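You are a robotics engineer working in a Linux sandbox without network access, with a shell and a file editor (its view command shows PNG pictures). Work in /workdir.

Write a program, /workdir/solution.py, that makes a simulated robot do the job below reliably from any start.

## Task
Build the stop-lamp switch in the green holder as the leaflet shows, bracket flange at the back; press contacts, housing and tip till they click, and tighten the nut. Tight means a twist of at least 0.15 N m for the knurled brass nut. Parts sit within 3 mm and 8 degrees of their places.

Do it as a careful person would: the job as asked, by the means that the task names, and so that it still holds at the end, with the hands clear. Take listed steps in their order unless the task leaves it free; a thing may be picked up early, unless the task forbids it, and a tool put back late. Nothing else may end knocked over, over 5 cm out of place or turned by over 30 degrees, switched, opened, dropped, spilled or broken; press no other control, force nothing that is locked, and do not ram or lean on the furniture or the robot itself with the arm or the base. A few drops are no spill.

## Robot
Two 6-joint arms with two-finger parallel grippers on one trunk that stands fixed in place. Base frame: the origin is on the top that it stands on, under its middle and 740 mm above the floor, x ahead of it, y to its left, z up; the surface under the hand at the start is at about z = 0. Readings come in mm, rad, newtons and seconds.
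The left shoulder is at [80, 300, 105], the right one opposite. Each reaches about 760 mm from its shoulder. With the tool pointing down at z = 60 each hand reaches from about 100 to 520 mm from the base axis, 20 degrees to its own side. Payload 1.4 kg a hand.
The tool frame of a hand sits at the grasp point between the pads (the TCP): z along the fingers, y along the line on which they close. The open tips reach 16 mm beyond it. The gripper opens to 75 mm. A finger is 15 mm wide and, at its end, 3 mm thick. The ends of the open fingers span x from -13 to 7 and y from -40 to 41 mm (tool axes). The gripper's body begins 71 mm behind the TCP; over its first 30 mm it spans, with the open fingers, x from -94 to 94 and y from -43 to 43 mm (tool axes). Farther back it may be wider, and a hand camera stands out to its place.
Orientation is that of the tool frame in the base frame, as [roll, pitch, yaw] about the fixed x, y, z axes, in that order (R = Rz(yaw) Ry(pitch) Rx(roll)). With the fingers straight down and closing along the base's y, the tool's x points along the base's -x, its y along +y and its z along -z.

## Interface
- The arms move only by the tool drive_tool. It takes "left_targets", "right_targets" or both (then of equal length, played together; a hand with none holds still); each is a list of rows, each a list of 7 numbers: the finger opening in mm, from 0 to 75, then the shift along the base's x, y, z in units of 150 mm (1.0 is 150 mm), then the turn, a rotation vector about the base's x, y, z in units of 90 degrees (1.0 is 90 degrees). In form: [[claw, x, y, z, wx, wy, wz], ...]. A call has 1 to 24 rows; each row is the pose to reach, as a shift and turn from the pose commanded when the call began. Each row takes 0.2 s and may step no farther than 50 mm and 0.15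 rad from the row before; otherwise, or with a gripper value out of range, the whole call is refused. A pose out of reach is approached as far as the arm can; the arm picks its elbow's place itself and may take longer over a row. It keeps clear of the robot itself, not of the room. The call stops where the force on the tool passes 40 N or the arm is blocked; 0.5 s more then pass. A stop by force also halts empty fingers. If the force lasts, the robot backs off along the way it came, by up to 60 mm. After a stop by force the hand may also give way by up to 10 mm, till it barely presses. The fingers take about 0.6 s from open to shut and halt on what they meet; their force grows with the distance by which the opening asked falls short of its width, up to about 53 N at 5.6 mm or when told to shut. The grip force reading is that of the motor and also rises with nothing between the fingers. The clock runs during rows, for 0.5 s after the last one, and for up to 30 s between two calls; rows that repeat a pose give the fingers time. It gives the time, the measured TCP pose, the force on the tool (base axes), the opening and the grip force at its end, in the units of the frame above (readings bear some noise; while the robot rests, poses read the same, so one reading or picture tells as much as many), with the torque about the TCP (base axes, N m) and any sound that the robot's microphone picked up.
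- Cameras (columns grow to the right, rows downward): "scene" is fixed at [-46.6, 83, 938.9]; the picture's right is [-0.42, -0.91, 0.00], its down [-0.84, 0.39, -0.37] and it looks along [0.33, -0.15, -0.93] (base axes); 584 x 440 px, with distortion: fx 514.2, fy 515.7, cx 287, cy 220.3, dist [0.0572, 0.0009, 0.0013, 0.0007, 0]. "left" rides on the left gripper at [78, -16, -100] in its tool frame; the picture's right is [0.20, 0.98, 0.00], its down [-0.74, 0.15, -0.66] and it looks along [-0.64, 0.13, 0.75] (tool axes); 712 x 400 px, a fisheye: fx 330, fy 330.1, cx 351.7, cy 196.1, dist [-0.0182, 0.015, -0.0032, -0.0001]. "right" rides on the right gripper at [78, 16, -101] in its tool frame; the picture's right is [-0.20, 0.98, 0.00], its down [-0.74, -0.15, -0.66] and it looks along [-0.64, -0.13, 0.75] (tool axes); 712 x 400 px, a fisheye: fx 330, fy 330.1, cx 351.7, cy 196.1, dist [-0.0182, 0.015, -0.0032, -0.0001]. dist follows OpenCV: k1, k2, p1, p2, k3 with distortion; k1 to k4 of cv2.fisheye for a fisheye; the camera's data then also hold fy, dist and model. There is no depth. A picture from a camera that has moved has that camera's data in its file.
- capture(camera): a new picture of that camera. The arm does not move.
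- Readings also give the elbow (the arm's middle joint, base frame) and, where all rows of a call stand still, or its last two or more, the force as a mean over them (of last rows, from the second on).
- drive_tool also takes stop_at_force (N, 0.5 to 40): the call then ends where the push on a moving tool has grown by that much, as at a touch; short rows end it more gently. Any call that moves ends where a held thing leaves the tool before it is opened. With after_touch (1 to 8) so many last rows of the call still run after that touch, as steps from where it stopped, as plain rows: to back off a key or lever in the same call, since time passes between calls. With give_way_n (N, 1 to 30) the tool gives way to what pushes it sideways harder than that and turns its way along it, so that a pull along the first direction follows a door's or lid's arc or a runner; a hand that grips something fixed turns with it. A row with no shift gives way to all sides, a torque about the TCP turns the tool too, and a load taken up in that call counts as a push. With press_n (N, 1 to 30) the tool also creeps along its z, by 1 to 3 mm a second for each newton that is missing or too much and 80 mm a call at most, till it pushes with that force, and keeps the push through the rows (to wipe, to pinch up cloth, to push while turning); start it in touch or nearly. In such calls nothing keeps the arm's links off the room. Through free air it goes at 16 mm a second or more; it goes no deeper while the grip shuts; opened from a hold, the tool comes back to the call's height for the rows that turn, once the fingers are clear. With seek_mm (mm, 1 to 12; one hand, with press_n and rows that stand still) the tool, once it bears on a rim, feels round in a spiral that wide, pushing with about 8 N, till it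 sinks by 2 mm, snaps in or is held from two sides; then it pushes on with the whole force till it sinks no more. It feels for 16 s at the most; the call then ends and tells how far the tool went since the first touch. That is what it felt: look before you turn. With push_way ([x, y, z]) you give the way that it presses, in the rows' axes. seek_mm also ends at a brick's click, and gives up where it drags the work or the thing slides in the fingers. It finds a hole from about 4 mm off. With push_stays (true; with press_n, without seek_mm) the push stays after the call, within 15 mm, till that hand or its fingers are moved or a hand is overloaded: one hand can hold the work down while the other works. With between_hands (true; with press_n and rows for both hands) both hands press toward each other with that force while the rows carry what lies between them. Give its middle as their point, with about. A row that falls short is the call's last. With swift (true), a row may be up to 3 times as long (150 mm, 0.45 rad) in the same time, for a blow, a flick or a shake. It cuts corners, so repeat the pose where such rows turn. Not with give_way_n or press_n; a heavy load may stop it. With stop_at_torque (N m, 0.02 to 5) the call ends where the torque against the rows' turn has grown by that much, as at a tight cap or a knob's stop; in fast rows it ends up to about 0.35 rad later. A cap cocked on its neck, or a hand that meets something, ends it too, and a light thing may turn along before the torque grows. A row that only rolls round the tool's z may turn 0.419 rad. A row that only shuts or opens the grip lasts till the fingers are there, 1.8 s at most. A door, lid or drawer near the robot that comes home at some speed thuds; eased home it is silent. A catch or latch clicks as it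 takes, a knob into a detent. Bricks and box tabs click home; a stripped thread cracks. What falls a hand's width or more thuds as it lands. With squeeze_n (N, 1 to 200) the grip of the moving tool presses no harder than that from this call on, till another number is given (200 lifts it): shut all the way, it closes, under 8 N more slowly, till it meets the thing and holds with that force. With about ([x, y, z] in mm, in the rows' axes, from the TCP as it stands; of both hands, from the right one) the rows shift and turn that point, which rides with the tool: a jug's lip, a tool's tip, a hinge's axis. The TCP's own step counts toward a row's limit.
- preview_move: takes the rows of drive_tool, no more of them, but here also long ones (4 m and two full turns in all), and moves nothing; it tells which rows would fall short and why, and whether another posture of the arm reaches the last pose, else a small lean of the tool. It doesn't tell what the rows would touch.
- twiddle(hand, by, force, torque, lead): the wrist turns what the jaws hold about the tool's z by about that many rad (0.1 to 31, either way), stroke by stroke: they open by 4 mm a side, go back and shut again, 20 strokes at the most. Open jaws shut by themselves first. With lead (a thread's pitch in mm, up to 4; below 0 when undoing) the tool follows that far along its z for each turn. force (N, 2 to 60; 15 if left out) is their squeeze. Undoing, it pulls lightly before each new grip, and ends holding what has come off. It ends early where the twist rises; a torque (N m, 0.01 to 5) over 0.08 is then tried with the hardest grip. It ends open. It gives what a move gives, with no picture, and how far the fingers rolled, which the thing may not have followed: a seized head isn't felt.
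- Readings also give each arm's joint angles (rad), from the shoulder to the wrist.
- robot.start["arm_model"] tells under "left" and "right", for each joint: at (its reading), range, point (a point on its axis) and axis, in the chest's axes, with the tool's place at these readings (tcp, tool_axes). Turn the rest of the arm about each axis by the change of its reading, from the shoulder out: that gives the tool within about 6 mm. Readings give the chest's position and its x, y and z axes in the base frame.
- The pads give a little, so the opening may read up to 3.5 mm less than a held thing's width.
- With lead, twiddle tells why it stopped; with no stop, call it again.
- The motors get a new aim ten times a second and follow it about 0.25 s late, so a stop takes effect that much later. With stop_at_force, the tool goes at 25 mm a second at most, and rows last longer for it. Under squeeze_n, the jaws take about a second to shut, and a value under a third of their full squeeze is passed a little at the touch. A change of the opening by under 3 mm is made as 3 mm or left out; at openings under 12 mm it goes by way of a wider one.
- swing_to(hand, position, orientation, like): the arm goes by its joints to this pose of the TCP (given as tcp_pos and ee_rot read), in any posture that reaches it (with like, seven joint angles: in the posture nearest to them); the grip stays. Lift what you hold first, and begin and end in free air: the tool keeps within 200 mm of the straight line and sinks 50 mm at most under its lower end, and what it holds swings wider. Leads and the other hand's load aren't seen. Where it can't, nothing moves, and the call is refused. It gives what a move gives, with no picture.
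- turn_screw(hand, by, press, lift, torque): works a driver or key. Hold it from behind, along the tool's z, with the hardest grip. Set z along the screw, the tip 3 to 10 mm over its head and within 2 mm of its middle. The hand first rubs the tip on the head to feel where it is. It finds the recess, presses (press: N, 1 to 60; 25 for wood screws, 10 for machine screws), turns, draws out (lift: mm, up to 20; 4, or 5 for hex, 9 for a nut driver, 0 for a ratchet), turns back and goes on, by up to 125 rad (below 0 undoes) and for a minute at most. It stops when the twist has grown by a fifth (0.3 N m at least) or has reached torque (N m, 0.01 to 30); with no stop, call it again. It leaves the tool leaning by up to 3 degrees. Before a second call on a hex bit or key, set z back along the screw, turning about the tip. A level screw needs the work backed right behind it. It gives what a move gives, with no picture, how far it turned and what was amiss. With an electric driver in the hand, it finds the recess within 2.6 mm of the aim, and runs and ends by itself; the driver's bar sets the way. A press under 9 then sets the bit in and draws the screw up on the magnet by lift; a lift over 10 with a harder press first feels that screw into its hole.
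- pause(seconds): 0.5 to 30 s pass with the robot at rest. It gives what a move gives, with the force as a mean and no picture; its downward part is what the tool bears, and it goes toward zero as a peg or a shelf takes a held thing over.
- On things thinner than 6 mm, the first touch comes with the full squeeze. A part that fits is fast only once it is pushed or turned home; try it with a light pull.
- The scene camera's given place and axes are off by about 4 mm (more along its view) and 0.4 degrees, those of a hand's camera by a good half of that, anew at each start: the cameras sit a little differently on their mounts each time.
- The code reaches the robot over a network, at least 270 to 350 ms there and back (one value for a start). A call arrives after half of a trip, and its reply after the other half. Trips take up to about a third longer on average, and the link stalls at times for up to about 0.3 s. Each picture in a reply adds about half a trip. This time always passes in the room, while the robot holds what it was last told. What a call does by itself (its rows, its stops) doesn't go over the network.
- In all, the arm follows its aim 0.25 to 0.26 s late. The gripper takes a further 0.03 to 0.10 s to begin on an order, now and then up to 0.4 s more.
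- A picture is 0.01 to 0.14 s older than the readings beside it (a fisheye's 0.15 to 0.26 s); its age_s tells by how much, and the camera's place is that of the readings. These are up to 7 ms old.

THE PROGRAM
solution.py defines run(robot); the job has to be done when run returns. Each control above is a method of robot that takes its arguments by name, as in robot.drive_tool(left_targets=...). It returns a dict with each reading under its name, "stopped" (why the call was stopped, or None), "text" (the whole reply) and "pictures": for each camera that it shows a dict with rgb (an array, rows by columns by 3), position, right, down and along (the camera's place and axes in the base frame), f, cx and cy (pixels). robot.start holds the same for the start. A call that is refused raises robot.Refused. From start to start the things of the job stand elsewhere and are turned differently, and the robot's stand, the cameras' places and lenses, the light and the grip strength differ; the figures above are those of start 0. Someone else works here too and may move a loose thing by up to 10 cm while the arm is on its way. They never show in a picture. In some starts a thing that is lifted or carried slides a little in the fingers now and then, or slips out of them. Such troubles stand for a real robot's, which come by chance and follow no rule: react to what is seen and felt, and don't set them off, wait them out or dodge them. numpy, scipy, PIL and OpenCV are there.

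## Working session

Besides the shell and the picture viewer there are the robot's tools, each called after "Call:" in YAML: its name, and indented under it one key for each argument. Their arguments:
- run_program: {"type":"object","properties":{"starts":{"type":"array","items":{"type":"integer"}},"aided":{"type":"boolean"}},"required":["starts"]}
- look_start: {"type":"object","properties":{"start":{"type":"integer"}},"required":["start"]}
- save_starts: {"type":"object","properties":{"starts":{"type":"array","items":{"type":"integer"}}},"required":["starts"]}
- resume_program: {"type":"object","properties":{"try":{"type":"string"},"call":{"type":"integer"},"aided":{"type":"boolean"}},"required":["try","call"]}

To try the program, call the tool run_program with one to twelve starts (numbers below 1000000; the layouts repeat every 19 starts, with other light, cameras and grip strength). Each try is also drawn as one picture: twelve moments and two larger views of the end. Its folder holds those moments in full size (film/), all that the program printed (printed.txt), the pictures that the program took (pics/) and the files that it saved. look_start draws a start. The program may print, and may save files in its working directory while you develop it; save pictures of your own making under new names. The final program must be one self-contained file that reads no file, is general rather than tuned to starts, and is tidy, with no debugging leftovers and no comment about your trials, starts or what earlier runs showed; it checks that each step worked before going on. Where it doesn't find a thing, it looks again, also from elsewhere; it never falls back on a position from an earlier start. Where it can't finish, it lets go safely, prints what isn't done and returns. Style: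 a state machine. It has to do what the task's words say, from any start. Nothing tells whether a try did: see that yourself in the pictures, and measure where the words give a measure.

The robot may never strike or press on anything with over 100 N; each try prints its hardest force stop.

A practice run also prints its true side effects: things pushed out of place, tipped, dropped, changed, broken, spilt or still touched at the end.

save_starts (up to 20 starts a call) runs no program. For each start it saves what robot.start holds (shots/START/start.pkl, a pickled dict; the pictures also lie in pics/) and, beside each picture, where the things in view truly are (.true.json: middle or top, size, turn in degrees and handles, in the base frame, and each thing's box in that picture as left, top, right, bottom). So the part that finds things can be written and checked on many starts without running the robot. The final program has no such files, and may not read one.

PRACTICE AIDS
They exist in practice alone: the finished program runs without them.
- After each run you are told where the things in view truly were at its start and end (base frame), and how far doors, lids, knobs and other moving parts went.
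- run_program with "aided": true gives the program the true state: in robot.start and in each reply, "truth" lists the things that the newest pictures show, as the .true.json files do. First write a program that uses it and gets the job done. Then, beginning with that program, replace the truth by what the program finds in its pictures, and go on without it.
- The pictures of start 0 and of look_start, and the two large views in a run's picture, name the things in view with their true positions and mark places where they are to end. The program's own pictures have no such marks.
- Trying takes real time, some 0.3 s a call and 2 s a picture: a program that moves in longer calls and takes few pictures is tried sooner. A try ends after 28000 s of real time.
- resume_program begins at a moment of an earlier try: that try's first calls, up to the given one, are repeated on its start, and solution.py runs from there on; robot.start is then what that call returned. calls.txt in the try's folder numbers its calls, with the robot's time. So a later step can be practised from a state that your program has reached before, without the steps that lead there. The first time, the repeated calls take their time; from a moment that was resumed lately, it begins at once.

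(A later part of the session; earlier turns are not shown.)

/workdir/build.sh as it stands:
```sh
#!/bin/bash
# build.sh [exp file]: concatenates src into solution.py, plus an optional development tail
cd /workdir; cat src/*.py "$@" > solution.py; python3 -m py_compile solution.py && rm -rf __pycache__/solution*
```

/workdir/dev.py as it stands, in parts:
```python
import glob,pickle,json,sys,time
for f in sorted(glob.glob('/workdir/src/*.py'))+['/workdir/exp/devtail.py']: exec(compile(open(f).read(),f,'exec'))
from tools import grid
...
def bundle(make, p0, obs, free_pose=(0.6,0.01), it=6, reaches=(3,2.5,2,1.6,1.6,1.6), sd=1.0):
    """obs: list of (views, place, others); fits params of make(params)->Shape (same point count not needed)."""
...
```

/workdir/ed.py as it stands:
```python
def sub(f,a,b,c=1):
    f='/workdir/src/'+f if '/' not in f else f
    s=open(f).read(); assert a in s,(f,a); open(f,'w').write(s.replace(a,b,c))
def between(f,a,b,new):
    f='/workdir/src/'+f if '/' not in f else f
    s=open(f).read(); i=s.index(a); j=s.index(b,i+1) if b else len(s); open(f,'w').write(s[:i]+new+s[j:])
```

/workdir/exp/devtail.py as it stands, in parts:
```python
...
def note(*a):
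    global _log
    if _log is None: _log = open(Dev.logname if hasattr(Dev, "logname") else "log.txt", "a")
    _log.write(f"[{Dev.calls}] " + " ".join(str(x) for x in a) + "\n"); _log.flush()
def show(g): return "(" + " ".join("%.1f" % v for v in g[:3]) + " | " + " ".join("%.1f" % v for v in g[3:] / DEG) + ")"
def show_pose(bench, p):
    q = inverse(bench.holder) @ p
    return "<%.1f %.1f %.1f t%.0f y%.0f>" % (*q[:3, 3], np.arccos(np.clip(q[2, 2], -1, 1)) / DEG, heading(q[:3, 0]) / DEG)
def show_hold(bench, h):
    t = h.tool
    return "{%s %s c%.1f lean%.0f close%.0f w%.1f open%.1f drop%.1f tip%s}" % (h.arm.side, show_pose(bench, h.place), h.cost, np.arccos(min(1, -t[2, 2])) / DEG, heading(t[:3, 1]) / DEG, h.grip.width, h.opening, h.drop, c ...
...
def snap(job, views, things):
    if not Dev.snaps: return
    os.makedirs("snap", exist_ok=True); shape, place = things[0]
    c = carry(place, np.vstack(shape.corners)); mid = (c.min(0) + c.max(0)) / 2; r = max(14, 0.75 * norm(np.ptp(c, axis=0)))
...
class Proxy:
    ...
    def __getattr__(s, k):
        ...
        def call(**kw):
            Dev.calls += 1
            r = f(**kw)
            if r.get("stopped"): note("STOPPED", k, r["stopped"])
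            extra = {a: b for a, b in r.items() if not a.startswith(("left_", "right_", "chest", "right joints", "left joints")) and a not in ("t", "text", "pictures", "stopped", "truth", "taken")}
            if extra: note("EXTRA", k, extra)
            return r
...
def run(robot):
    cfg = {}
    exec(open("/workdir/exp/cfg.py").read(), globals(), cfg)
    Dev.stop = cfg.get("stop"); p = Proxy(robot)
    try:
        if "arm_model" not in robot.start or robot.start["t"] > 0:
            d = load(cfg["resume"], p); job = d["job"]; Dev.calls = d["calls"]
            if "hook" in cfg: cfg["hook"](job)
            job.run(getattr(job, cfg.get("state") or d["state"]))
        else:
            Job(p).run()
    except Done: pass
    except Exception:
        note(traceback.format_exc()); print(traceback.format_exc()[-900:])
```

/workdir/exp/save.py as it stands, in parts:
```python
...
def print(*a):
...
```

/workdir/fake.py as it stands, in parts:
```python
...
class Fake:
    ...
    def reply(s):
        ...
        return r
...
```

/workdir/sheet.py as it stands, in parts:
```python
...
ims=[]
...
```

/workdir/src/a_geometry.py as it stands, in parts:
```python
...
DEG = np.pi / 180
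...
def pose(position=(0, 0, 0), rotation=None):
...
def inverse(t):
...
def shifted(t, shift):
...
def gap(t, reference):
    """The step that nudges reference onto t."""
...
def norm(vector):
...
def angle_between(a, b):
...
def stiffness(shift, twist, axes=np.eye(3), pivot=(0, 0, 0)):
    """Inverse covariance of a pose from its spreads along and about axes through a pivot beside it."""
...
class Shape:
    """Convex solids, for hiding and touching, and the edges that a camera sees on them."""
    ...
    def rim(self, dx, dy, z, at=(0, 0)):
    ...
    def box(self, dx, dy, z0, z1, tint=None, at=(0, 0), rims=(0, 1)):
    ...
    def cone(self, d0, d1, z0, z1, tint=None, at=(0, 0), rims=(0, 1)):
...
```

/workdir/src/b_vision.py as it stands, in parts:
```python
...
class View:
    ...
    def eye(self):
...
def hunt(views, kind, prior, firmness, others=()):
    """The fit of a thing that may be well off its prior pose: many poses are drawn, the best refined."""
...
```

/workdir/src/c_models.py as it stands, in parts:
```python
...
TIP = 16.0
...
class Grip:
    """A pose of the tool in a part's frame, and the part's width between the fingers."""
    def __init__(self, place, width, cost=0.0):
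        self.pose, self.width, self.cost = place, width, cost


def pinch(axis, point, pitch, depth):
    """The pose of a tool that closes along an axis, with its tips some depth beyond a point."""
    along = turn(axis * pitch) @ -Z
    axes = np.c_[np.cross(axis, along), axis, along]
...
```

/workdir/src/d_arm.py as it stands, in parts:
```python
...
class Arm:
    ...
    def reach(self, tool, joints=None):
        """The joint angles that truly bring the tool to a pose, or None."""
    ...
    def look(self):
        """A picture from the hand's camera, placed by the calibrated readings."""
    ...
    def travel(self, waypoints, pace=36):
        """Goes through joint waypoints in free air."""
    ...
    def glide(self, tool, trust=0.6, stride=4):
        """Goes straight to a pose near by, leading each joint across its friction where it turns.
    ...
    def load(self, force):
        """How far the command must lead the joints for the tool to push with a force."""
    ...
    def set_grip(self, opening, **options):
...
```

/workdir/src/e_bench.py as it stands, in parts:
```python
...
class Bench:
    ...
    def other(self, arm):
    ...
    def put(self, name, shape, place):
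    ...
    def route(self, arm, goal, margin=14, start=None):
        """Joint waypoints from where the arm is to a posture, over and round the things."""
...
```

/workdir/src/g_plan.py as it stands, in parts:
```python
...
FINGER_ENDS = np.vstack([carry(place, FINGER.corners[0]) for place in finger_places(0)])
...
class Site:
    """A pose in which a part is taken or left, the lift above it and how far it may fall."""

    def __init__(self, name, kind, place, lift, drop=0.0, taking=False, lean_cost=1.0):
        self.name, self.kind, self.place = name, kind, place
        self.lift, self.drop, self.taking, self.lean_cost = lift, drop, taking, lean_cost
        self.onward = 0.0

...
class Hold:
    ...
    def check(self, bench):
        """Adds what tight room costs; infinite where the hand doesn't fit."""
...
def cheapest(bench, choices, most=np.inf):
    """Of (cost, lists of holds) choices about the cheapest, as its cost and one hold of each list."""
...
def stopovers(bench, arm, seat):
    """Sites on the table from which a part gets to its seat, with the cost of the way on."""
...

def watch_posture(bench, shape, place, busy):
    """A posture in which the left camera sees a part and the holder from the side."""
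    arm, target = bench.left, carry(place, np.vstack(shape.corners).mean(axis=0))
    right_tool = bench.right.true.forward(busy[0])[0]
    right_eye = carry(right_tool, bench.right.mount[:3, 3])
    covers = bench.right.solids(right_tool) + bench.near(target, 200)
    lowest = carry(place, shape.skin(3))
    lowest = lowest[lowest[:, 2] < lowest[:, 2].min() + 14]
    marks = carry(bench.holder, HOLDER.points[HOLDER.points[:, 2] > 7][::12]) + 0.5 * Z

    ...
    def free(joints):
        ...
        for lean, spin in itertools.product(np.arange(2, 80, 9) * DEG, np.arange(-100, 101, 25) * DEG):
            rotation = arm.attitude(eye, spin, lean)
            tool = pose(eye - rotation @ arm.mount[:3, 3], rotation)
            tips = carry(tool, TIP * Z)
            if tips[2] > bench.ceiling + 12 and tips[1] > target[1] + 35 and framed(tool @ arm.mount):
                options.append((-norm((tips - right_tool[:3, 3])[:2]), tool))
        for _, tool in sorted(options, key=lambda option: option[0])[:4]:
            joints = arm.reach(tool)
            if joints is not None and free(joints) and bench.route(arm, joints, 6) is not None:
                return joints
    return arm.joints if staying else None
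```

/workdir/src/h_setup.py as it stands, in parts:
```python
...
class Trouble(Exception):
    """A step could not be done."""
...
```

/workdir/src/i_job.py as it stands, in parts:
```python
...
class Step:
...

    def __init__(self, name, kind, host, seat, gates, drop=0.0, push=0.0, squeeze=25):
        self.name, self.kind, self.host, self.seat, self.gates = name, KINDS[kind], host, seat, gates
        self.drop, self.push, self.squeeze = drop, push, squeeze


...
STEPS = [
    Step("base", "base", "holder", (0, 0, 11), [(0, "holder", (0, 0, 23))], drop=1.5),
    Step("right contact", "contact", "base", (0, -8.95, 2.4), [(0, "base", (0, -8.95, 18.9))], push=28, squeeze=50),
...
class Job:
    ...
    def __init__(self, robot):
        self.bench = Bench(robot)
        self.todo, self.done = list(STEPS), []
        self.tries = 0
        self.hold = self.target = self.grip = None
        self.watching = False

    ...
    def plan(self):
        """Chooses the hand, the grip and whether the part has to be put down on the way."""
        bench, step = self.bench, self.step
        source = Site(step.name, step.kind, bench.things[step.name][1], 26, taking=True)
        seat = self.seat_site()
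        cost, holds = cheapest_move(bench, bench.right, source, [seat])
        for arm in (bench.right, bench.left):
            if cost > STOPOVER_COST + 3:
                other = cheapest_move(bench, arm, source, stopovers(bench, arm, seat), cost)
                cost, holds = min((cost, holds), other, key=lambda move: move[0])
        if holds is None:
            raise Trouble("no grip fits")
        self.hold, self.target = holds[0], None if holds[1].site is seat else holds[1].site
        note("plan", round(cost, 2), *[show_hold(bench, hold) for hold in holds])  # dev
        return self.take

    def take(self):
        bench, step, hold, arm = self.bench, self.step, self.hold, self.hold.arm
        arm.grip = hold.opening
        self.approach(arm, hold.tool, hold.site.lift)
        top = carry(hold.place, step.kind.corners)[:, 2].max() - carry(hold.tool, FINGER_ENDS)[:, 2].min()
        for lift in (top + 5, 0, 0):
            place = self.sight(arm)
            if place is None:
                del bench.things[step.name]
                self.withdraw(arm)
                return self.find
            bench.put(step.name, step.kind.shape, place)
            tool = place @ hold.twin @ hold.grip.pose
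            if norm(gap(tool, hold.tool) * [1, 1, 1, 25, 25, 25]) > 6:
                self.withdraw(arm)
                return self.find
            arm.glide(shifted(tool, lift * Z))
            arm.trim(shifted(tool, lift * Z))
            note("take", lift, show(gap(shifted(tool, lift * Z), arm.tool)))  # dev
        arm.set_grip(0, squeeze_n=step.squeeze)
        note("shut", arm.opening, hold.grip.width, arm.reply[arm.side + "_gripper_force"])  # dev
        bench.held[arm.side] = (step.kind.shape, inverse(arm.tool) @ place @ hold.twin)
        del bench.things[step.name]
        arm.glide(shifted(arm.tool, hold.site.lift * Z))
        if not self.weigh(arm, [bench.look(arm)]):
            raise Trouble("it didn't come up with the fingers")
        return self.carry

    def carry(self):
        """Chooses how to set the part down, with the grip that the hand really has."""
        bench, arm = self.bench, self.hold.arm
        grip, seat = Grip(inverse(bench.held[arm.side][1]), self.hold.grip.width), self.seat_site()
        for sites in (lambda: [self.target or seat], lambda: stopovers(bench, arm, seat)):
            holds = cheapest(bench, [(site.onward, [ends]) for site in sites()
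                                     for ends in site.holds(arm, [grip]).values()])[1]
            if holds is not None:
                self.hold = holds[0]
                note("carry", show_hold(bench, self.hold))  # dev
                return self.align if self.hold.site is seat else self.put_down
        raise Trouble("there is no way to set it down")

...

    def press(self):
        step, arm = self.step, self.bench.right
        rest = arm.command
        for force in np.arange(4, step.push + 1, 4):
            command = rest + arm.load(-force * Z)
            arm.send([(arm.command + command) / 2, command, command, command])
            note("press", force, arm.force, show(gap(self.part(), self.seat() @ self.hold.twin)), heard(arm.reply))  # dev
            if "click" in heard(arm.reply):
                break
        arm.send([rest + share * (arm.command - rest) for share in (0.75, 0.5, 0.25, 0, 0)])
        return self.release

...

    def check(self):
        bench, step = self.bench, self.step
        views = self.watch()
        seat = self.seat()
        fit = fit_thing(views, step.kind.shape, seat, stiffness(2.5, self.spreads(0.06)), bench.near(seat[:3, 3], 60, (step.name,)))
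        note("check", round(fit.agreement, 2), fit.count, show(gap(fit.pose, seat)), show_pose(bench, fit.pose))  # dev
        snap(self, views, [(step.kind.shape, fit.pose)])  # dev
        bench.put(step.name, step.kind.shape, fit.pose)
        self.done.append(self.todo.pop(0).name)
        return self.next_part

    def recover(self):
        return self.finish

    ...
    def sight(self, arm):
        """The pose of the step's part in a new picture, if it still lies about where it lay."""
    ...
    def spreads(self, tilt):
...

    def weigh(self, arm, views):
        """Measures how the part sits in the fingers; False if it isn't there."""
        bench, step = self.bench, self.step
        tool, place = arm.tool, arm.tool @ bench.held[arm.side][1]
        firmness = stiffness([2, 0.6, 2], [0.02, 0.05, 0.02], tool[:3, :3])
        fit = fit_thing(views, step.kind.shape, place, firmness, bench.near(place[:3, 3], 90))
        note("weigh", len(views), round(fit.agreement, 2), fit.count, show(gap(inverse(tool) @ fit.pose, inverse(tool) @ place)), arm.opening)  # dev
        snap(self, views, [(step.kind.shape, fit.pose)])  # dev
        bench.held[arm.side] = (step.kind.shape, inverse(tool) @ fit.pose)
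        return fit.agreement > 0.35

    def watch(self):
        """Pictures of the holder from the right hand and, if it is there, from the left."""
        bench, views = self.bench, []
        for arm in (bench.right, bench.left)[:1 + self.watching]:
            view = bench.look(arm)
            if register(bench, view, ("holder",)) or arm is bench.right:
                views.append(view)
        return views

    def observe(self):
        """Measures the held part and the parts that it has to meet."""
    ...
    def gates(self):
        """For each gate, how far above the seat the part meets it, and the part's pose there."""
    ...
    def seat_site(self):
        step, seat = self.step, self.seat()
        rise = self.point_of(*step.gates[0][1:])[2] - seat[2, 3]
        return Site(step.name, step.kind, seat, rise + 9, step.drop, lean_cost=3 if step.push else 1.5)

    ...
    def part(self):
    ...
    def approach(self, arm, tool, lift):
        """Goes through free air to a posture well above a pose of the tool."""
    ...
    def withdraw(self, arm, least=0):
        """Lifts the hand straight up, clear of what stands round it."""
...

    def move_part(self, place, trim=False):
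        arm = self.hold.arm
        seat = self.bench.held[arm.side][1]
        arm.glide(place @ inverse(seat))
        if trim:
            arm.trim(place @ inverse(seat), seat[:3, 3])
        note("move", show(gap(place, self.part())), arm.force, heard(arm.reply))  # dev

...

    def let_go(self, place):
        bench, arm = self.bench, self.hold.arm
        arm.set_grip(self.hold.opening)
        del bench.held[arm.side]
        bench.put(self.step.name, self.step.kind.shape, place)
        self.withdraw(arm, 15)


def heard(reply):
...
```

```bash
cd /workdir && cat > p.py <<'E'
from ed import *
sub('g_plan.py','''def watch_posture(bench, shape, place, busy):
    """A posture in which the left camera sees a part and the holder from the side."""''','''def way_to_watch(bench, shape, place, busy):
    """Waypoints to where the left camera sees a part and the holder from the side, or None."""''')
sub('g_plan.py','''            if joints is not None and free(joints) and bench.route(arm, joints, 6) is not None:
                return joints
    return arm.joints if staying else None''','''            path = bench.route(arm, joints, 7) if joints is not None and free(joints) else None
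            if path is not None:
                return path
    return [] if staying else None''')
sub('i_job.py','[(0, "holder", (0, 0, 23))], drop=1.5)','[(0, "holder", (0, 0, 23))])')
sub('i_job.py','push=0.0, squeeze=25','push=0.0, squeeze=40')
between('i_job.py','    def take(self)','    def press(self)','''    def take(self):
        bench, step, hold, arm = self.bench, self.step, self.hold, self.hold.arm
        arm.grip = hold.opening
        self.approach(arm, hold.tool, hold.site.lift)
        top = carry(hold.place, step.kind.corners)[:, 2].max() - carry(hold.tool, FINGER_ENDS)[:, 2].min()
        for lift in (top + 5, 1, 0):
            place = self.sight(arm)
            if place is None:
                del bench.things[step.name]
                self.withdraw(arm)
                return self.find
            bench.put(step.name, step.kind.shape, place)
            tool = place @ hold.twin @ hold.grip.pose
            if norm(gap(tool, hold.tool) * [1, 1, 1, 25, 25, 25]) > 6:
                self.withdraw(arm)
                return self.find
            (arm.glide if lift else arm.settle)(shifted(tool, lift * Z))
            note("take", lift, show(gap(shifted(tool, lift * Z), arm.tool)))  # dev
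        arm.set_grip(0, squeeze_n=step.squeeze)
        note("shut", arm.opening, hold.grip.width, arm.reply[arm.side + "_gripper_force"])  # dev
        seat = inverse(arm.tool) @ place @ hold.twin
        bench.held[arm.side] = (step.kind.shape, shifted(seat, -carry(seat, hold.grip.pose[:3, 3] + 12 * hold.grip.pose[:3, 2])[1] * Y))
        del bench.things[step.name]
        arm.glide(shifted(arm.tool, hold.site.lift * Z))
        if not self.weigh(arm, [bench.look(arm)]):
            raise Trouble("it didn't come up with the fingers")
        return self.carry

    def carry(self):
        """Keeps to the plan if the hand has about the grip that was planned; else plans anew."""
        bench, arm = self.bench, self.hold.arm
        grip = Grip(inverse(bench.held[arm.side][1]), self.hold.grip.width)
        if grip.near(self.goal.grip):
            self.hold = self.goal
        else:
            seat = self.seat_site()
            sites = [self.goal.site if self.goal.site.drop else seat]
            for _ in range(2):
                holds = cheapest(bench, [(site.onward, [ends]) for site in sites
                                         for ends in site.holds(arm, [grip]).values()])[1]
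                if holds is not None:
                    break
                sites = stopovers(bench, arm, seat)
            else:
                raise Trouble("there is no way to set it down")
            self.hold = self.goal = holds[0]
        note("carry", show_hold(bench, self.hold))  # dev
        return self.align if self.hold.site.final else self.put_down

    def put_down(self):
        bench, hold, arm = self.bench, self.hold, self.hold.arm
        self.approach(arm, hold.tool, hold.site.lift)
        self.weigh(arm, [bench.look(arm)])
        self.move_part(shifted(hold.place, 6 * Z))
        self.sink(hold.place, 4, hold.drop or -3, 1.2, 0.3)
        self.let_go(hold.place)
        return self.find

    def align(self):
        bench, step, hold = self.bench, self.step, self.hold
        self.approach(bench.right, hold.tool, hold.site.lift)
        busy = [bench.right.reach(shifted(hold.tool, lift * Z)) for lift in (hold.site.lift, 0)] + [bench.right.joints]
        path = way_to_watch(bench, step.kind.shape, shifted(hold.place, hold.site.lift * Z), busy)
        self.watching = path is not None
        if path:
            bench.left.travel(path)
        self.observe()
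        self.move_part(shifted(self.gates()[0][1], 9 * Z), 0.9)
        return self.insert

    def insert(self):
        """Leads the part through its gates, with a new look and a new try where it stalls."""
        step, hold = self.step, self.hold
        index, stalls = 0, 0
        while index < len(step.gates):
            rise, place = self.gates()[index]
            if self.rise() > rise + 2 or stalls:
                if self.rise() > rise + 6.5 and index:
                    self.sink(place, self.rise() - rise - 2.5, 4, 2.5)
                self.move_part(shifted(place, 4 * Z))
                self.observe()
                rise, place = self.gates()[index]
            if self.sink(place, min(3, self.rise() - rise - 1), -min(4.5, rise - hold.drop), 1.1, 0.35):
                index, stalls = index + 1, 0
            else:
                stalls += 1
                note("stall", index, round(self.rise() - rise, 1))  # dev
                if stalls > 4:
                    raise Trouble("it jams at the entry")
        self.sink(self.seat() @ hold.twin, self.rise() - 2, hold.drop or -2.5, 1.8)
        note("sunk to", show(gap(self.part(), self.seat() @ hold.twin)))  # dev
        return self.press if step.push else self.release

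''')
sub('i_job.py','''        self.hold, self.target = holds[0], None if holds[1].site is seat else holds[1].site''','''        self.hold, self.goal = holds''')
sub('i_job.py','self.hold = self.target = self.grip = None','self.hold = self.goal = None')
sub('i_job.py','''sites = [self.goal.site if self.goal.site.drop else seat]''','''sites = [seat if self.goal.site.final else self.goal.site]''')
sub('i_job.py','''        return Site(step.name, step.kind, seat, rise + 9, step.drop, lean_cost=3 if step.push else 1.5)''','''        return Site(step.name, step.kind, seat, rise + 9, step.drop, final=True, lean_cost=3 if step.push else 1.5)''')
sub('g_plan.py','taking=False, lean_cost=1.0):','taking=False, final=False, lean_cost=1.0):')
sub('g_plan.py','self.lift, self.drop, self.taking, self.lean_cost = lift, drop, taking, lean_cost','self.lift, self.drop, self.taking, self.final, self.lean_cost = lift, drop, taking, final, lean_cost')
sub('c_models.py','''        self.pose, self.width, self.cost = place, width, cost
''','''        self.pose, self.width, self.cost = place, width, cost

    def near(self, other):
        return (norm(carry(self.pose, TIP * Z) - carry(other.pose, TIP * Z)) < 3
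                and angle_between(self.pose[:3, 2], other.pose[:3, 2]) < 7 * DEG)
''')
between('i_job.py','    def check(self)','    def recover','''    def check(self):
        bench, step = self.bench, self.step
        views = self.watch()
        seat = self.seat()
        fit = hunt(views, step.kind, seat, stiffness([1, 1, 2.5], self.spreads(0.05)), bench.near(seat[:3, 3], 60, (step.name,)))
        note("check", round(fit.agreement, 2), round(fit.colour, 2), fit.count, show(gap(fit.pose, seat)), show_pose(bench, fit.pose))  # dev
        snap(self, views, [(step.kind.shape, fit.pose)])  # dev
        bench.put(step.name, step.kind.shape, fit.pose)
        self.done.append(self.todo.pop(0).name)
        return self.next_part

''')
between('i_job.py','    def weigh(self','    def watch(self','''    def weigh(self, arm, views):
        """Measures how the part sits in the fingers; False if it isn't there."""
        bench, step = self.bench, self.step
        tool, place = arm.tool, arm.tool @ bench.held[arm.side][1]
        pivot, others = carry(tool, (TIP - 3) * Z) - place[:3, 3], bench.near(place[:3, 3], 150)
        for slack in (0.7 * len(views), 3):
            firmness = stiffness([slack, 0.6, slack], [0.04, 0.05 * slack, 0.03], tool[:3, :3], pivot)
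            fit = hunt(views, step.kind, place, firmness, others)
            note("weigh", len(views), round(fit.agreement, 2), round(fit.colour, 2), fit.count, show(gap(inverse(tool) @ fit.pose, inverse(tool) @ place)), arm.opening)  # dev
            if fit.agreement > 0.5:
                break
        snap(self, views, [(step.kind.shape, fit.pose)])  # dev
        bench.held[arm.side] = (step.kind.shape, inverse(tool) @ fit.pose)
        return fit.agreement > 0.35

''')
between('i_job.py','    def move_part(self','    def let_go','''    def rise(self):
        """How far the held part is above its seat."""
        return self.part()[2, 3] - self.seat()[2, 3]

    def move_part(self, place, trust=0.6):
        arm = self.hold.arm
        arm.glide(place @ inverse(self.bench.held[arm.side][1]), trust)
        note("move", show(gap(place, self.part())), arm.force, heard(arm.reply))  # dev

    def sink(self, place, first, last, stride, trust=0.0):
        """Lowers the part from one height above a pose to another; False where something holds it up.

        Misses are made up for only while the part is still above the pose.
        """
        count = int(np.ceil(max(0, first - last) / stride))
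        for height in np.linspace(last, first, count + 1)[::-1]:
            self.move_part(shifted(place, height * Z), trust * (height > 0.5))
            if self.part()[2, 3] - place[2, 3] - height > 1.4:
                return False
        return True

''')
sub('/workdir/exp/devtail.py','''            job.run(getattr''','''            for a in (job.bench.right, job.bench.left): a.__dict__.setdefault("jitter", np.zeros(6))
            job.run(getattr''')
sub('/workdir/exp/devtail.py','''            extra = {''','''            if "ound" in r["text"] or "lick" in r["text"]: note("TEXT", [l for l in r["text"].splitlines() if not l.startswith(("left", "right", "chest", "t:"))])
            extra = {''')
E
python3 p.py; cat > exp/cfg.py <<'E'
resume = "/workdir/runs/007_start0/ck/0068_base_find.pkl"
stop = lambda name, state: name == "spring"
E
./build.sh exp/devtail.py; grep -n '"taken"' exp/devtail.py | cut -c1-80
```

```text
84:            extra = {a: b for a, b in r.items() if not a.startswith(("left_",
```

Call:
resume_program:
  try: "007_start0"
  call: 68

```text
start 0: the program ran to its end; ended at 336 s after 134 calls; force stops 0; side effects: none; picture: runs/012_start0/film.png
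truly, at the start (base frame, mm): white terminal base middle [326.0, 42.0, 14.0], turned -48.0 degrees; steel spring middle [312.0, -24.0, 7.0], turned 172.0 degrees; yellow slider middle [349.0, -142.0, 8.0], turned -131.0 degrees; black plunger middle [297.0, -14.0, 20.0], turned -107.0 degrees; pedal bracket middle [216.0, -108.0, 2.0], turned 18.0 degrees; steel washer middle [265.0, -223.0, 6.0], turned -98.0 degrees; blue switch housing middle [300.0, -320.0, 26.0], turned 179.0 degrees; knurled brass nut middle [157.0, -307.0, 5.0], turned -72.0 degrees; red rubber tip middle [428.0, -273.0, 6.0], turned 157.0 degrees; fifth switch plunger middle [405.0, 286.0, 31.0], slid to 0.0 (shut 0.0, open 8.0); white door switch middle [402.0, 287.0, 8.0], turned -20.0 degrees; sixth switch plunger middle [406.0, 225.0, 31.0], slid to 0.0 (shut 0.0, open 8.0); third switch plunger middle [325.0, 286.0, 31.0], slid to 0.0 (shut 0.0, open 8.0); white door switch middle [402.0, 224.0, 8.0], turned 7.0 degrees; white door switch middle [322.0, 287.0, 8.0], turned -20.0 degrees; fourth switch plunger middle [326.0, 224.0, 31.0], slid to 0.0 (shut 0.0, open 8.0)
truly, at the end (base frame, mm): white terminal base middle [318.0, -80.0, 25.0], turned 90.0 degrees; steel spring middle [312.0, -24.0, 7.0], turned 172.0 degrees; yellow slider middle [349.0, -142.0, 8.0], turned -131.0 degrees; black plunger middle [297.0, -14.0, 20.0], turned -107.0 degrees; pedal bracket middle [216.0, -108.0, 2.0], turned 18.0 degrees; steel washer middle [265.0, -223.0, 6.0], turned -98.0 degrees; brass contact middle [318.0, -71.0, 29.0], turned -92.0 degrees; brass contact middle [318.0, -89.0, 29.0], turned -88.0 degrees; blue switch housing middle [300.0, -320.0, 26.0], turned 179.0 degrees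; knurled brass nut middle [157.0, -307.0, 5.0], turned -72.0 degrees; fourth switch plunger middle [326.0, 224.0, 31.0], slid to 0.0 (shut 0.0, open 8.0); white door switch middle [322.0, 224.0, 8.0], turned -4.0 degrees; second switch plunger middle [246.0, 224.0, 31.0], slid to 0.0 (shut 0.0, open 8.0); white door switch middle [242.0, 224.0, 8.0], turned 1.0 degrees; sixth switch plunger middle [406.0, 225.0, 31.0], slid to 0.0 (shut 0.0, open 8.0); white door switch middle [402.0, 224.0, 8.0], turned 7.0 degrees
truly, parts that move: fifth switch plunger slides from 0 (shut) to 8 (open) mm: 0 at the start, 0 to 0 on the way, 0 at the end; sixth switch plunger slides from 0 (shut) to 8 (open) mm: 0 at the start, 0 to 0 on the way, 0 at the end; third switch plunger slides from 0 (shut) to 8 (open) mm: 0 at the start, 0 to 0 on the way, 0 at the end; fourth switch plunger slides from 0 (shut) to 8 (open) mm: 0 at the start, 0 to 0 on the way, 0 at the end; first switch plunger slides from 0 (shut) to 8 (open) mm: 0 at the start, 0 to 0 on the way, 0 at the end; second switch plunger slides from 0 (shut) to 8 (open) mm: 0 at the start, 0 to 0 on the way, 0 at the end
```

```bash
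cd /workdir && cut -c1-190 runs/012_start0/log.txt | grep -v "== \(next\|find\|plan\)" | head -150; python3 sheet.py a 3 0.85 - $(ls runs/012_start0/snap/*.jpg | grep -E "insert|check")
```

```text
[68] plan 0.4 {right <7.4 122.0 -0.1 t0 y42> c0.0 lean0 close42 w24.1 open33.1 drop0.0 tip[ 0.  -0.8 15.4]} {right <0.0 0.0 11.0 t0 y-180> c0.0 lean0 close-180 w24.1 open29.1 drop0.0 tip[ 0.
[68] == take base t=120 cpu=2
[70] register right 1 0.85 557 (0.8 0.4 -0.2 | -0.3 -0.1 -0.1)
[70] sight 0.88 (0.1 1.1 0.0 | -0.4 0.1 -0.4)
[71] take 17.61295063826384 (0.1 0.1 0.9 | 0.1 -0.1 0.1)
[72] register right 1 0.92 513 (0.7 -0.5 0.3 | -0.0 0.1 0.1)
[72] sight 0.81 (0.1 0.3 0.0 | -0.1 0.2 0.1)
[73] take 1 (-0.4 0.1 -0.8 | -0.2 0.2 0.1)
[74] register right 1 0.93 478 (0.2 0.3 0.2 | -0.1 0.1 0.0)
[74] sight 0.75 (-0.1 -0.1 0.0 | -0.1 0.5 -0.3)
[76] take 0 (-0.3 -0.1 -0.2 | 0.2 0.3 -0.1)
[77] shut 27.0 24.1 35.8
[79] weigh 1 0.68 0.8 238 (-0.0 -0.2 -0.4 | 0.6 0.3 0.8) 27.0
[79] == carry base t=138 cpu=3
[79] carry {right <0.0 0.0 11.0 t0 y-180> c0.0 lean0 close-180 w24.1 open29.1 drop0.0 tip[ 0.  -0.8 15.4]}
[79] == align base t=138 cpu=3
[83] register right 1 0.95 454 (0.1 0.7 -0.9 | -0.1 0.3 0.0)
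[84] register left 4 0.77 547 (0.1 -0.4 1.0 | -0.0 -0.4 -0.1)
[84] weigh 2 0.67 0.53 455 (0.6 0.5 -0.9 | -1.3 0.6 -0.4) 27.0
[85] move (0.6 -0.5 -1.0 | -0.3 0.0 0.1) [2.1 2.8 0.2] 
[85] == insert base t=154 cpu=5
[86] move (-0.5 -0.3 0.4 | -0.1 -0.1 -0.2) [-1.5 -1.9  0.4] 
[87] register right 1 0.92 442 (-0.1 0.5 0.7 | 0.0 -0.0 0.0)
[88] register left 4 0.75 504 (0.3 0.2 0.1 | 0.1 -0.0 -0.1)
[88] weigh 2 0.66 0.46 451 (-0.0 -0.0 0.1 | -0.0 -0.1 -0.3) 27.0
[89] move (-0.1 -1.1 -0.2 | -0.3 -0.1 -0.4) [-0.3  0.5  1.3] 
[90] move (-0.4 -0.8 0.1 | 0.0 -0.1 0.1) [-2.4 -3.1 -1.1] 
[91] move (0.6 -0.1 -0.4 | 0.1 0.2 0.1) [ 3.9  2.1 -0.2] 
[92] move (-0.1 0.0 -0.5 | 0.1 0.2 0.1) [ 0.9 -0.3  1.4] 
[93] move (-1.2 0.2 -0.7 | -0.0 0.3 0.0) [-1.4 -0.4  0.6] 
[94] move (-1.2 -0.0 -0.7 | -0.1 0.3 0.0) [-1.5 -0.2  1.4] 
[95] move (-0.8 0.3 -1.1 | 0.1 0.3 0.0) [-1.8 -1.   3.3] 
[96] move (-0.4 1.4 -1.2 | 0.3 0.0 0.1) [-2.1  1.1  4.4] 
[97] move (-0.0 1.0 -0.7 | 0.2 0.0 0.0) [-0.6  1.3  1.5] 
[98] move (-0.2 0.9 -1.1 | 0.3 0.0 -0.0) [-1.4  0.3  1.4] 
[99] move (-0.3 0.9 0.3 | 0.1 0.1 -0.0) [-1.4  0.3  2.1] 
[100] move (-0.1 1.2 -0.7 | 0.1 0.1 -0.0) [-0.6  0.9  0.8] 
[101] move (-0.2 1.0 -0.7 | 0.1 0.2 -0.0) [-1.2  0.6  1.6] 
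[102] move (0.1 0.6 -0.8 | 0.0 0.2 0.0) [0.8 0.5 1.5] 
[103] move (0.3 1.0 -1.9 | 0.1 0.2 0.0) [0.5 2.3 7.8] 
[103] sunk to (-0.3 -1.0 -0.6 | -0.1 -0.2 -0.0)
[103] == release base t=176 cpu=5
[105] == check base t=182 cpu=5
[106] register right 1 0.95 513 (0.4 -0.4 -0.9 | 0.0 0.0 -0.0)
[107] register left 1 0.8 452 (-0.3 0.1 -0.1 | -0.1 -0.0 -0.0)
[107] check 0.8 0.94 421 (0.5 0.1 -0.7 | -0.1 -0.6 0.1) <0.5 0.1 10.3 t1 y0>
[107] plan 0.04 {right <-55.0 138.7 5.9 t0 y180> c0.0 lean0 close180 w9.8 open18.8 drop0.0 tip[ 0.  -0.8 20. ]} {right <0.5 -8.8 12.7 t0 y-180> c0.0 lean0 close-180 w9.8 open14.8 drop0.0 tip
[107] == take rightcontact t=182 cpu=6
[110] register right 1 0.88 347 (-0.5 1.1 -1.3 | -0.5 0.1 0.1)
[110] sight 0.79 (0.2 1.7 0.0 | -0.1 -0.1 0.2)
[111] take 13.014458736390882 (1.6 0.5 1.3 | 0.2 -0.6 0.0)
[112] register right 1 0.83 308 (0.5 0.9 0.3 | -0.2 -0.1 0.1)
[112] sight 0.8 (0.1 0.3 0.0 | -0.0 -0.1 -0.2)
[113] take 1 (1.5 -0.5 -1.2 | 0.0 -0.3 0.2)
[114] register right 1 0.84 303 (0.6 -0.0 0.1 | -0.1 0.2 -0.2)
[114] sight 0.79 (-0.0 0.2 -0.0 | -0.0 0.2 0.1)
[116] take 0 (-0.1 -0.3 0.4 | -0.1 -0.1 -0.0)
[117] shut 8.4 9.8 53.0
[119] weigh 1 0.9 0.93 84 (0.1 0.0 0.0 | -0.3 0.2 0.1) 8.4
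[119] == carry rightcontact t=202 cpu=7
[119] carry {right <0.5 -8.8 12.7 t0 y-180> c0.0 lean0 close-180 w9.8 open14.8 drop0.0 tip[ 0.  -0.8 20. ]}
[119] == align rightcontact t=202 cpu=7
[123] register right 1 0.95 484 (0.3 -0.2 -0.5 | 0.0 0.0 0.0)
[124] register left 1 0.83 520 (-0.3 -1.1 -1.0 | -0.0 -0.0 -0.2)
[124] host base 0.86 386 (-0.0 0.1 -0.1 | 0.0 0.1 0.1)
[124] weigh 2 0.78 0.51 148 (0.3 0.2 -0.3 | -0.6 0.2 0.2) 8.4
[125] move (1.5 -0.5 0.5 | -0.2 -0.3 -0.5) [3.7 2.3 0.6] 
[125] == insert rightcontact t=218 cpu=9
[126] move (-0.4 0.2 0.1 | -0.1 0.3 0.2) [-0.1 -0.2  1.1] 
[127] register right 1 0.94 483 (0.4 0.3 0.7 | 0.1 0.1 -0.1)
[128] register left 1 0.85 511 (0.2 0.5 -0.3 | -0.0 0.0 -0.0)
[128] host base 0.84 346 (0.0 0.1 0.0 | 0.1 -0.1 -0.0)
[128] weigh 2 0.79 0.94 143 (0.3 -0.1 -0.3 | 0.3 0.3 0.1) 8.4
[129] move (0.2 -0.4 0.6 | 0.1 -0.2 0.3) [-1.8 -1.5 -1.4] 
[130] move (-0.4 -0.9 -1.1 | -0.3 0.2 0.2) [2.7 3.4 0.5] 
[131] move (0.7 -0.4 -0.2 | -0.0 0.0 0.1) [-1.3 -1.5  0.4] 
[132] move (0.2 0.2 -0.2 | -0.1 -0.1 0.1) [1.5 0.  1.1] 
[133] move (0.0 0.1 -0.5 | -0.1 -0.1 0.0) [-2.6 -0.9 -0.3] 
[134] move (-0.3 -0.1 -0.4 | -0.1 -0.1 0.0) [-0.5  0.   1.9] 
[135] move (-0.2 -0.1 -0.3 | -0.1 -0.1 0.0) [-0.3  0.1  2.2] 
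[136] move (-0.1 -0.6 -0.2 | -0.1 -0.0 -0.1) [-0.8 -0.1  1.1] 
[137] move (-0.3 -0.2 -0.9 | -0.2 -0.0 0.0) [-0.3 -0.7  1.9] 
[138] move (-0.0 -0.9 0.3 | -0.2 -0.0 -0.1) [-0.6  0.1  1.5] 
[139] move (-0.1 -0.4 -0.4 | -0.2 0.0 0.0) [-0.3  0.5  1.3] 
[140] move (-0.3 -0.4 0.0 | -0.1 -0.2 0.0) [-0.9 -0.1  2. ] 
[141] move (0.5 0.3 0.4 | 0.0 -0.2 0.0) [0.8 1.7 3.7] 
[142] move (0.4 0.4 -1.0 | 0.1 -0.2 0.0) [1.3 2.9 7.4] 
[143] move (0.4 0.7 -2.0 | 0.0 -0.1 0.0) [ 0.1  2.5 10. ] 
[143] sunk to (-0.4 -0.7 2.6 | -0.0 0.1 -0.0)
[143] == press rightcontact t=240 cpu=9
[144] EXTRA drive_tool {'heard': 'snap'}
[144] press 4 [ 1.8  1.1 10.3] (-0.9 0.3 1.7 | 0.0 -0.1 0.2) 
[145] press 8 [-1.8 -1.1 10.8] (-0.5 -0.2 1.1 | -0.1 0.1 0.1) 
[146] press 12 [-1.6 -1.  16.2] (-1.0 -0.0 0.7 | -0.1 0.1 0.3) 
[147] press 16 [ 0.3  0.1 20.7] (-0.9 -0.5 -0.0 | 0.0 0.0 0.3) 
[148] press 20 [-1.7  0.3 25.4] (-0.7 -0.5 -0.2 | -0.0 0.1 0.4) 
[149] press 24 [-0.3 -1.2 26.3] (-1.4 -0.8 -0.6 | -0.1 0.3 0.4) 
[150] press 28 [-0.2 -0.5 27.6] (-2.4 -1.6 -1.8 | -0.4 0.7 0.4) 
[151] == release rightcontact t=254 cpu=9
[153] == check rightcontact t=258 cpu=9
[154] register right 1 0.94 454 (-0.4 0.5 -0.7 | -0.2 -0.1 0.2)
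[155] register left 1 0.84 508 (0.5 -0.1 -0.3 | 0.2 0.1 0.0)
[155] check 0.81 0.96 175 (-0.1 -0.4 2.7 | 0.7 -0.2 0.5) <0.4 -9.1 15.3 t1 y1>
[155] plan 0.36 {right <-53.5 176.8 5.9 t0 y179> c0.1 lean7 close179 w9.8 open18.8 drop0.0 tip[ 0.  -1.4 20.1]} {right <0.5 9.2 12.7 t0 y-180> c0.3 lean8 close-180 w9.8 open14.8 drop0.0 tip[
[155] == take leftcontact t=258 cpu=10
[159] register right 1 0.9 193 (-0.8 -0.5 -0.2 | -0.3 -0.0 0.2)
[159] sight 0.79 (-1.5 1.1 0.0 | -0.0 0.3 3.2)
[160] take 13.643088070916747 (-0.2 0.2 -0.5 | 0.2 0.3 0.2)
[161] register right 2 0.98 203 (2.1 0.7 -0.3 | -0.0 -0.0 -0.3)
[161] sight 0.66 (0.3 0.7 0.0 | -0.1 -0.6 1.7)
[162] take 1 (0.2 0.2 -0.5 | 0.4 -0.2 0.3)
[163] register right 1 0.98 185 (-0.1 -0.6 -0.8 | -0.2 0.3 -0.1)
[163] sight 0.73 (0.0 -0.3 -0.0 | -0.0 0.2 -1.0)
[165] take 0 (-0.3 0.1 -0.0 | 0.0 0.1 -0.0)
[166] shut 8.4 9.8 53.3
[168] weigh 1 0.9 0.93 89 (-0.1 0.0 0.0 | -0.1 -0.1 0.2) 8.4
[168] == carry leftcontact t=284 cpu=11
[168] carry {right <0.5 9.2 12.7 t0 y-180> c0.3 lean8 close-180 w9.8 open14.8 drop0.0 tip[ 0.  -1.4 20.1]}
[168] == align leftcontact t=284 cpu=11
[171] register right 1 0.94 477 (-0.1 -0.0 -0.8 | -0.1 0.1 0.2)
[172] register left 1 0.86 502 (-0.7 -0.4 0.8 | -0.2 -0.1 -0.2)
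[172] host base 0.87 400 (-0.1 -0.4 -0.1 | 0.1 0.0 -0.1)
[172] weigh 2 0.82 0.68 159 (0.6 0.2 -1.0 | -0.4 -0.4 0.3) 8.4
[173] move (0.8 0.2 0.8 | -0.1 -0.1 -0.3) [2.9 2.5 1.9] 
[173] == insert leftcontact t=296 cpu=13
[174] move (1.4 0.1 0.6 | -0.0 -0.0 0.3) [-0.6  0.   0.8] 
[175] register right 1 0.92 473 (1.2 -0.5 0.9 | 0.1 0.1 -0.2)
[176] register left 1 0.86 496 (0.1 -0.2 0.2 | -0.0 -0.1 0.0)
[176] host base 0.83 359 (-0.0 -0.1 -0.0 | -0.1 0.0 0.0)
[176] weigh 2 0.81 0.92 154 (0.2 -0.1 -0.1 | 0.0 0.6 -0.2) 8.4
[177] move (0.1 0.2 0.0 | 0.0 -0.3 0.0) [ 0.5  0.  -0.8] 
[178] move (-0.4 -0.4 0.0 | -0.1 -0.1 -0.0) [2.6 1.8 0.8] 
[179] move (-1.2 0.1 -0.2 | -0.1 0.2 -0.1) [ 2.5  2.4 -0.2] 
[180] move (-0.4 -0.5 0.8 | -0.0 0.2 -0.0) [0.8 0.  1.1] 
[181] move (0.2 0.1 1.5 | 0.0 0.2 -0.0) [1.7 0.9 0.8] 
[182] move (0.0 -0.2 0.5 | -0.0 0.2 -0.0) [0.5 0.2 1.2] 
[183] move (0.5 0.1 1.0 | 0.0 0.2 -0.0) [1.5 0.  0.3] 
[184] move (0.4 -0.1 0.1 | -0.0 0.2 0.0) [ 1.  -0.4  0.9] 
[185] move (-0.6 0.8 0.6 | -0.0 0.2 0.2) [-2.8 -1.6  0. ] 
[186] move (-0.6 0.3 0.3 | 0.2 -0.0 0.2) [-0.7 -0.2  0.6] 
[187] move (-0.6 0.6 -0.5 | 0.3 -0.1 0.2) [0.7 0.3 0.7] 
[188] move (-0.6 0.9 0.2 | 0.3 -0.1 0.2) [-0.9 -1.   0.8] 
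[189] move (-0.6 0.8 -0.6 | 0.3 -0.1 0.2) [-1.4  1.3  3.8] 
[190] move (-0.3 0.9 -1.8 | 0.2 -0.1 0.2) [ 0.6  1.8 10. ] 
[190] sunk to (0.3 -0.9 2.9 | -0.2 0.1 -0.2)
[190] == press leftcontact t=317 cpu=13
[191] press 4 [ 1.4  1.5 12.5] (-0.3 -0.8 2.2 | -0.4 -0.0 -0.2) 
[192] EXTRA drive_tool {'heard': 'snap'}
[192] press 8 [ 0.8  1.6 13.9] (-0.2 -1.1 1.4 | -0.2 -0.1 -0.4) 
[193] press 12 [-1.4 -0.5 16.9] (-0.0 -1.4 0.8 | -0.1 -0.2 -0.4) 
```

View /workdir/v/a.png

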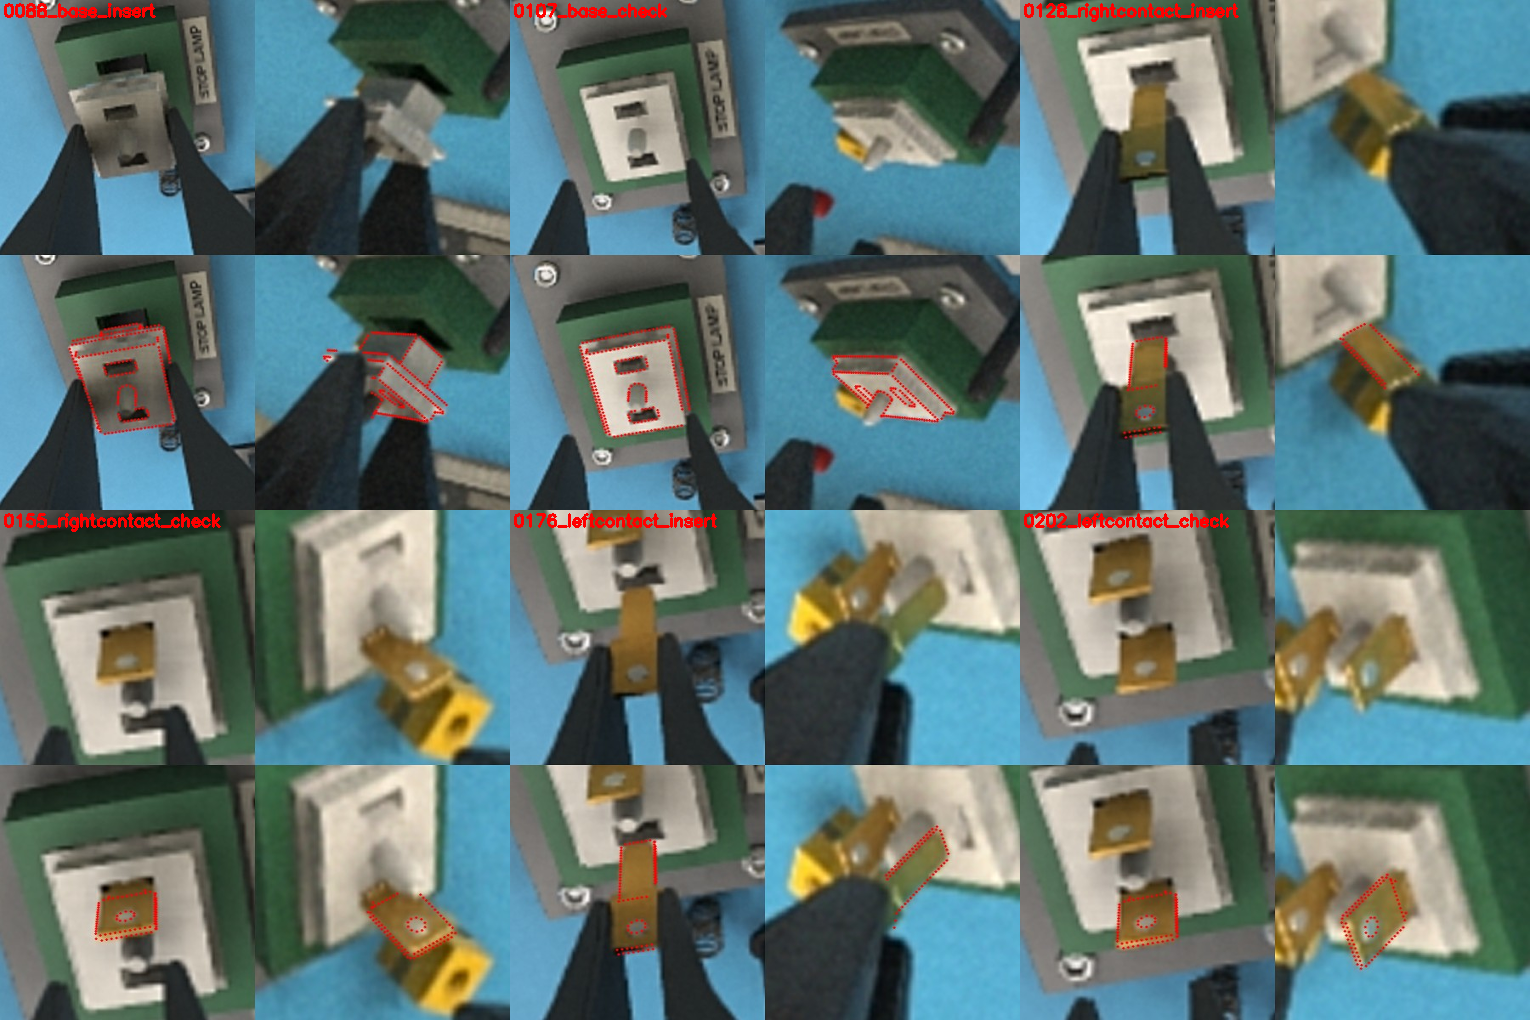

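```bash
cd /workdir && cat > t4.py <<'E'
from dev import *
obs=[]
for f in ('0084_base_align','0088_base_insert','0107_base_check'):
    d=load(f'runs/012_start0/snap/{f}.pkl');S,T=d['part'];H=d['things']['holder'][1]
    obs.append((d['views'],T,[d['things']['holder']]))
d=load('runs/012_start0/snap/0070_base_take.pkl');obs.append((d['views'],d['part'][1],[]))
def make(p):
    shape = Shape(1.2).box(p[0], p[1], 0, 12, "white", rims=(0,)).box(p[2], p[3], 12, p[4], "white")
    shape.box(p[5], p[6], p[4], p[7], "white", rims=(1,)).cone(p[8], p[8], p[7], p[9], "white", rims=(0,))
    shape.cone(p[8], 3, p[9], 28, "white", rims=(1,))
    return shape.rim(p[10], p[11], p[7], (0, p[12])).rim(p[10], p[11], p[7], (0, -p[12]))
p,pl=bundle(make,[12.6,24.9,28.1,34.1,14.4,24.1,30.1,18.9,5.2,26,9.15,4.3,8.95],obs,(1,.02))
for T in pl: print(show(gap(inverse(H)@T,np.eye(4))))
E
python3 t4.py; ls runs/012_start0/ck | tail -3
```

```text
params [13.97 25.73 28.15 33.9  14.03 24.18 30.13 18.22  5.39 26.    9.45  4.54  8.98] 
    sd [0.17 0.16 0.07 0.12 0.09 0.07 0.08 0.08 0.13 1.   0.11 0.07 0.04] agree 0.78
(-3.1 -0.7 46.8 | 2.0 1.3 179.2)
(0.5 1.1 27.8 | 0.4 0.9 -179.8)
(0.5 0.1 10.9 | -0.1 -0.5 0.1)
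(7.5 123.1 0.6 | -0.3 0.3 41.8)
0198_leftcontact_release.pkl
0200_leftcontact_check.pkl
0202_spring_next_part.pkl
```

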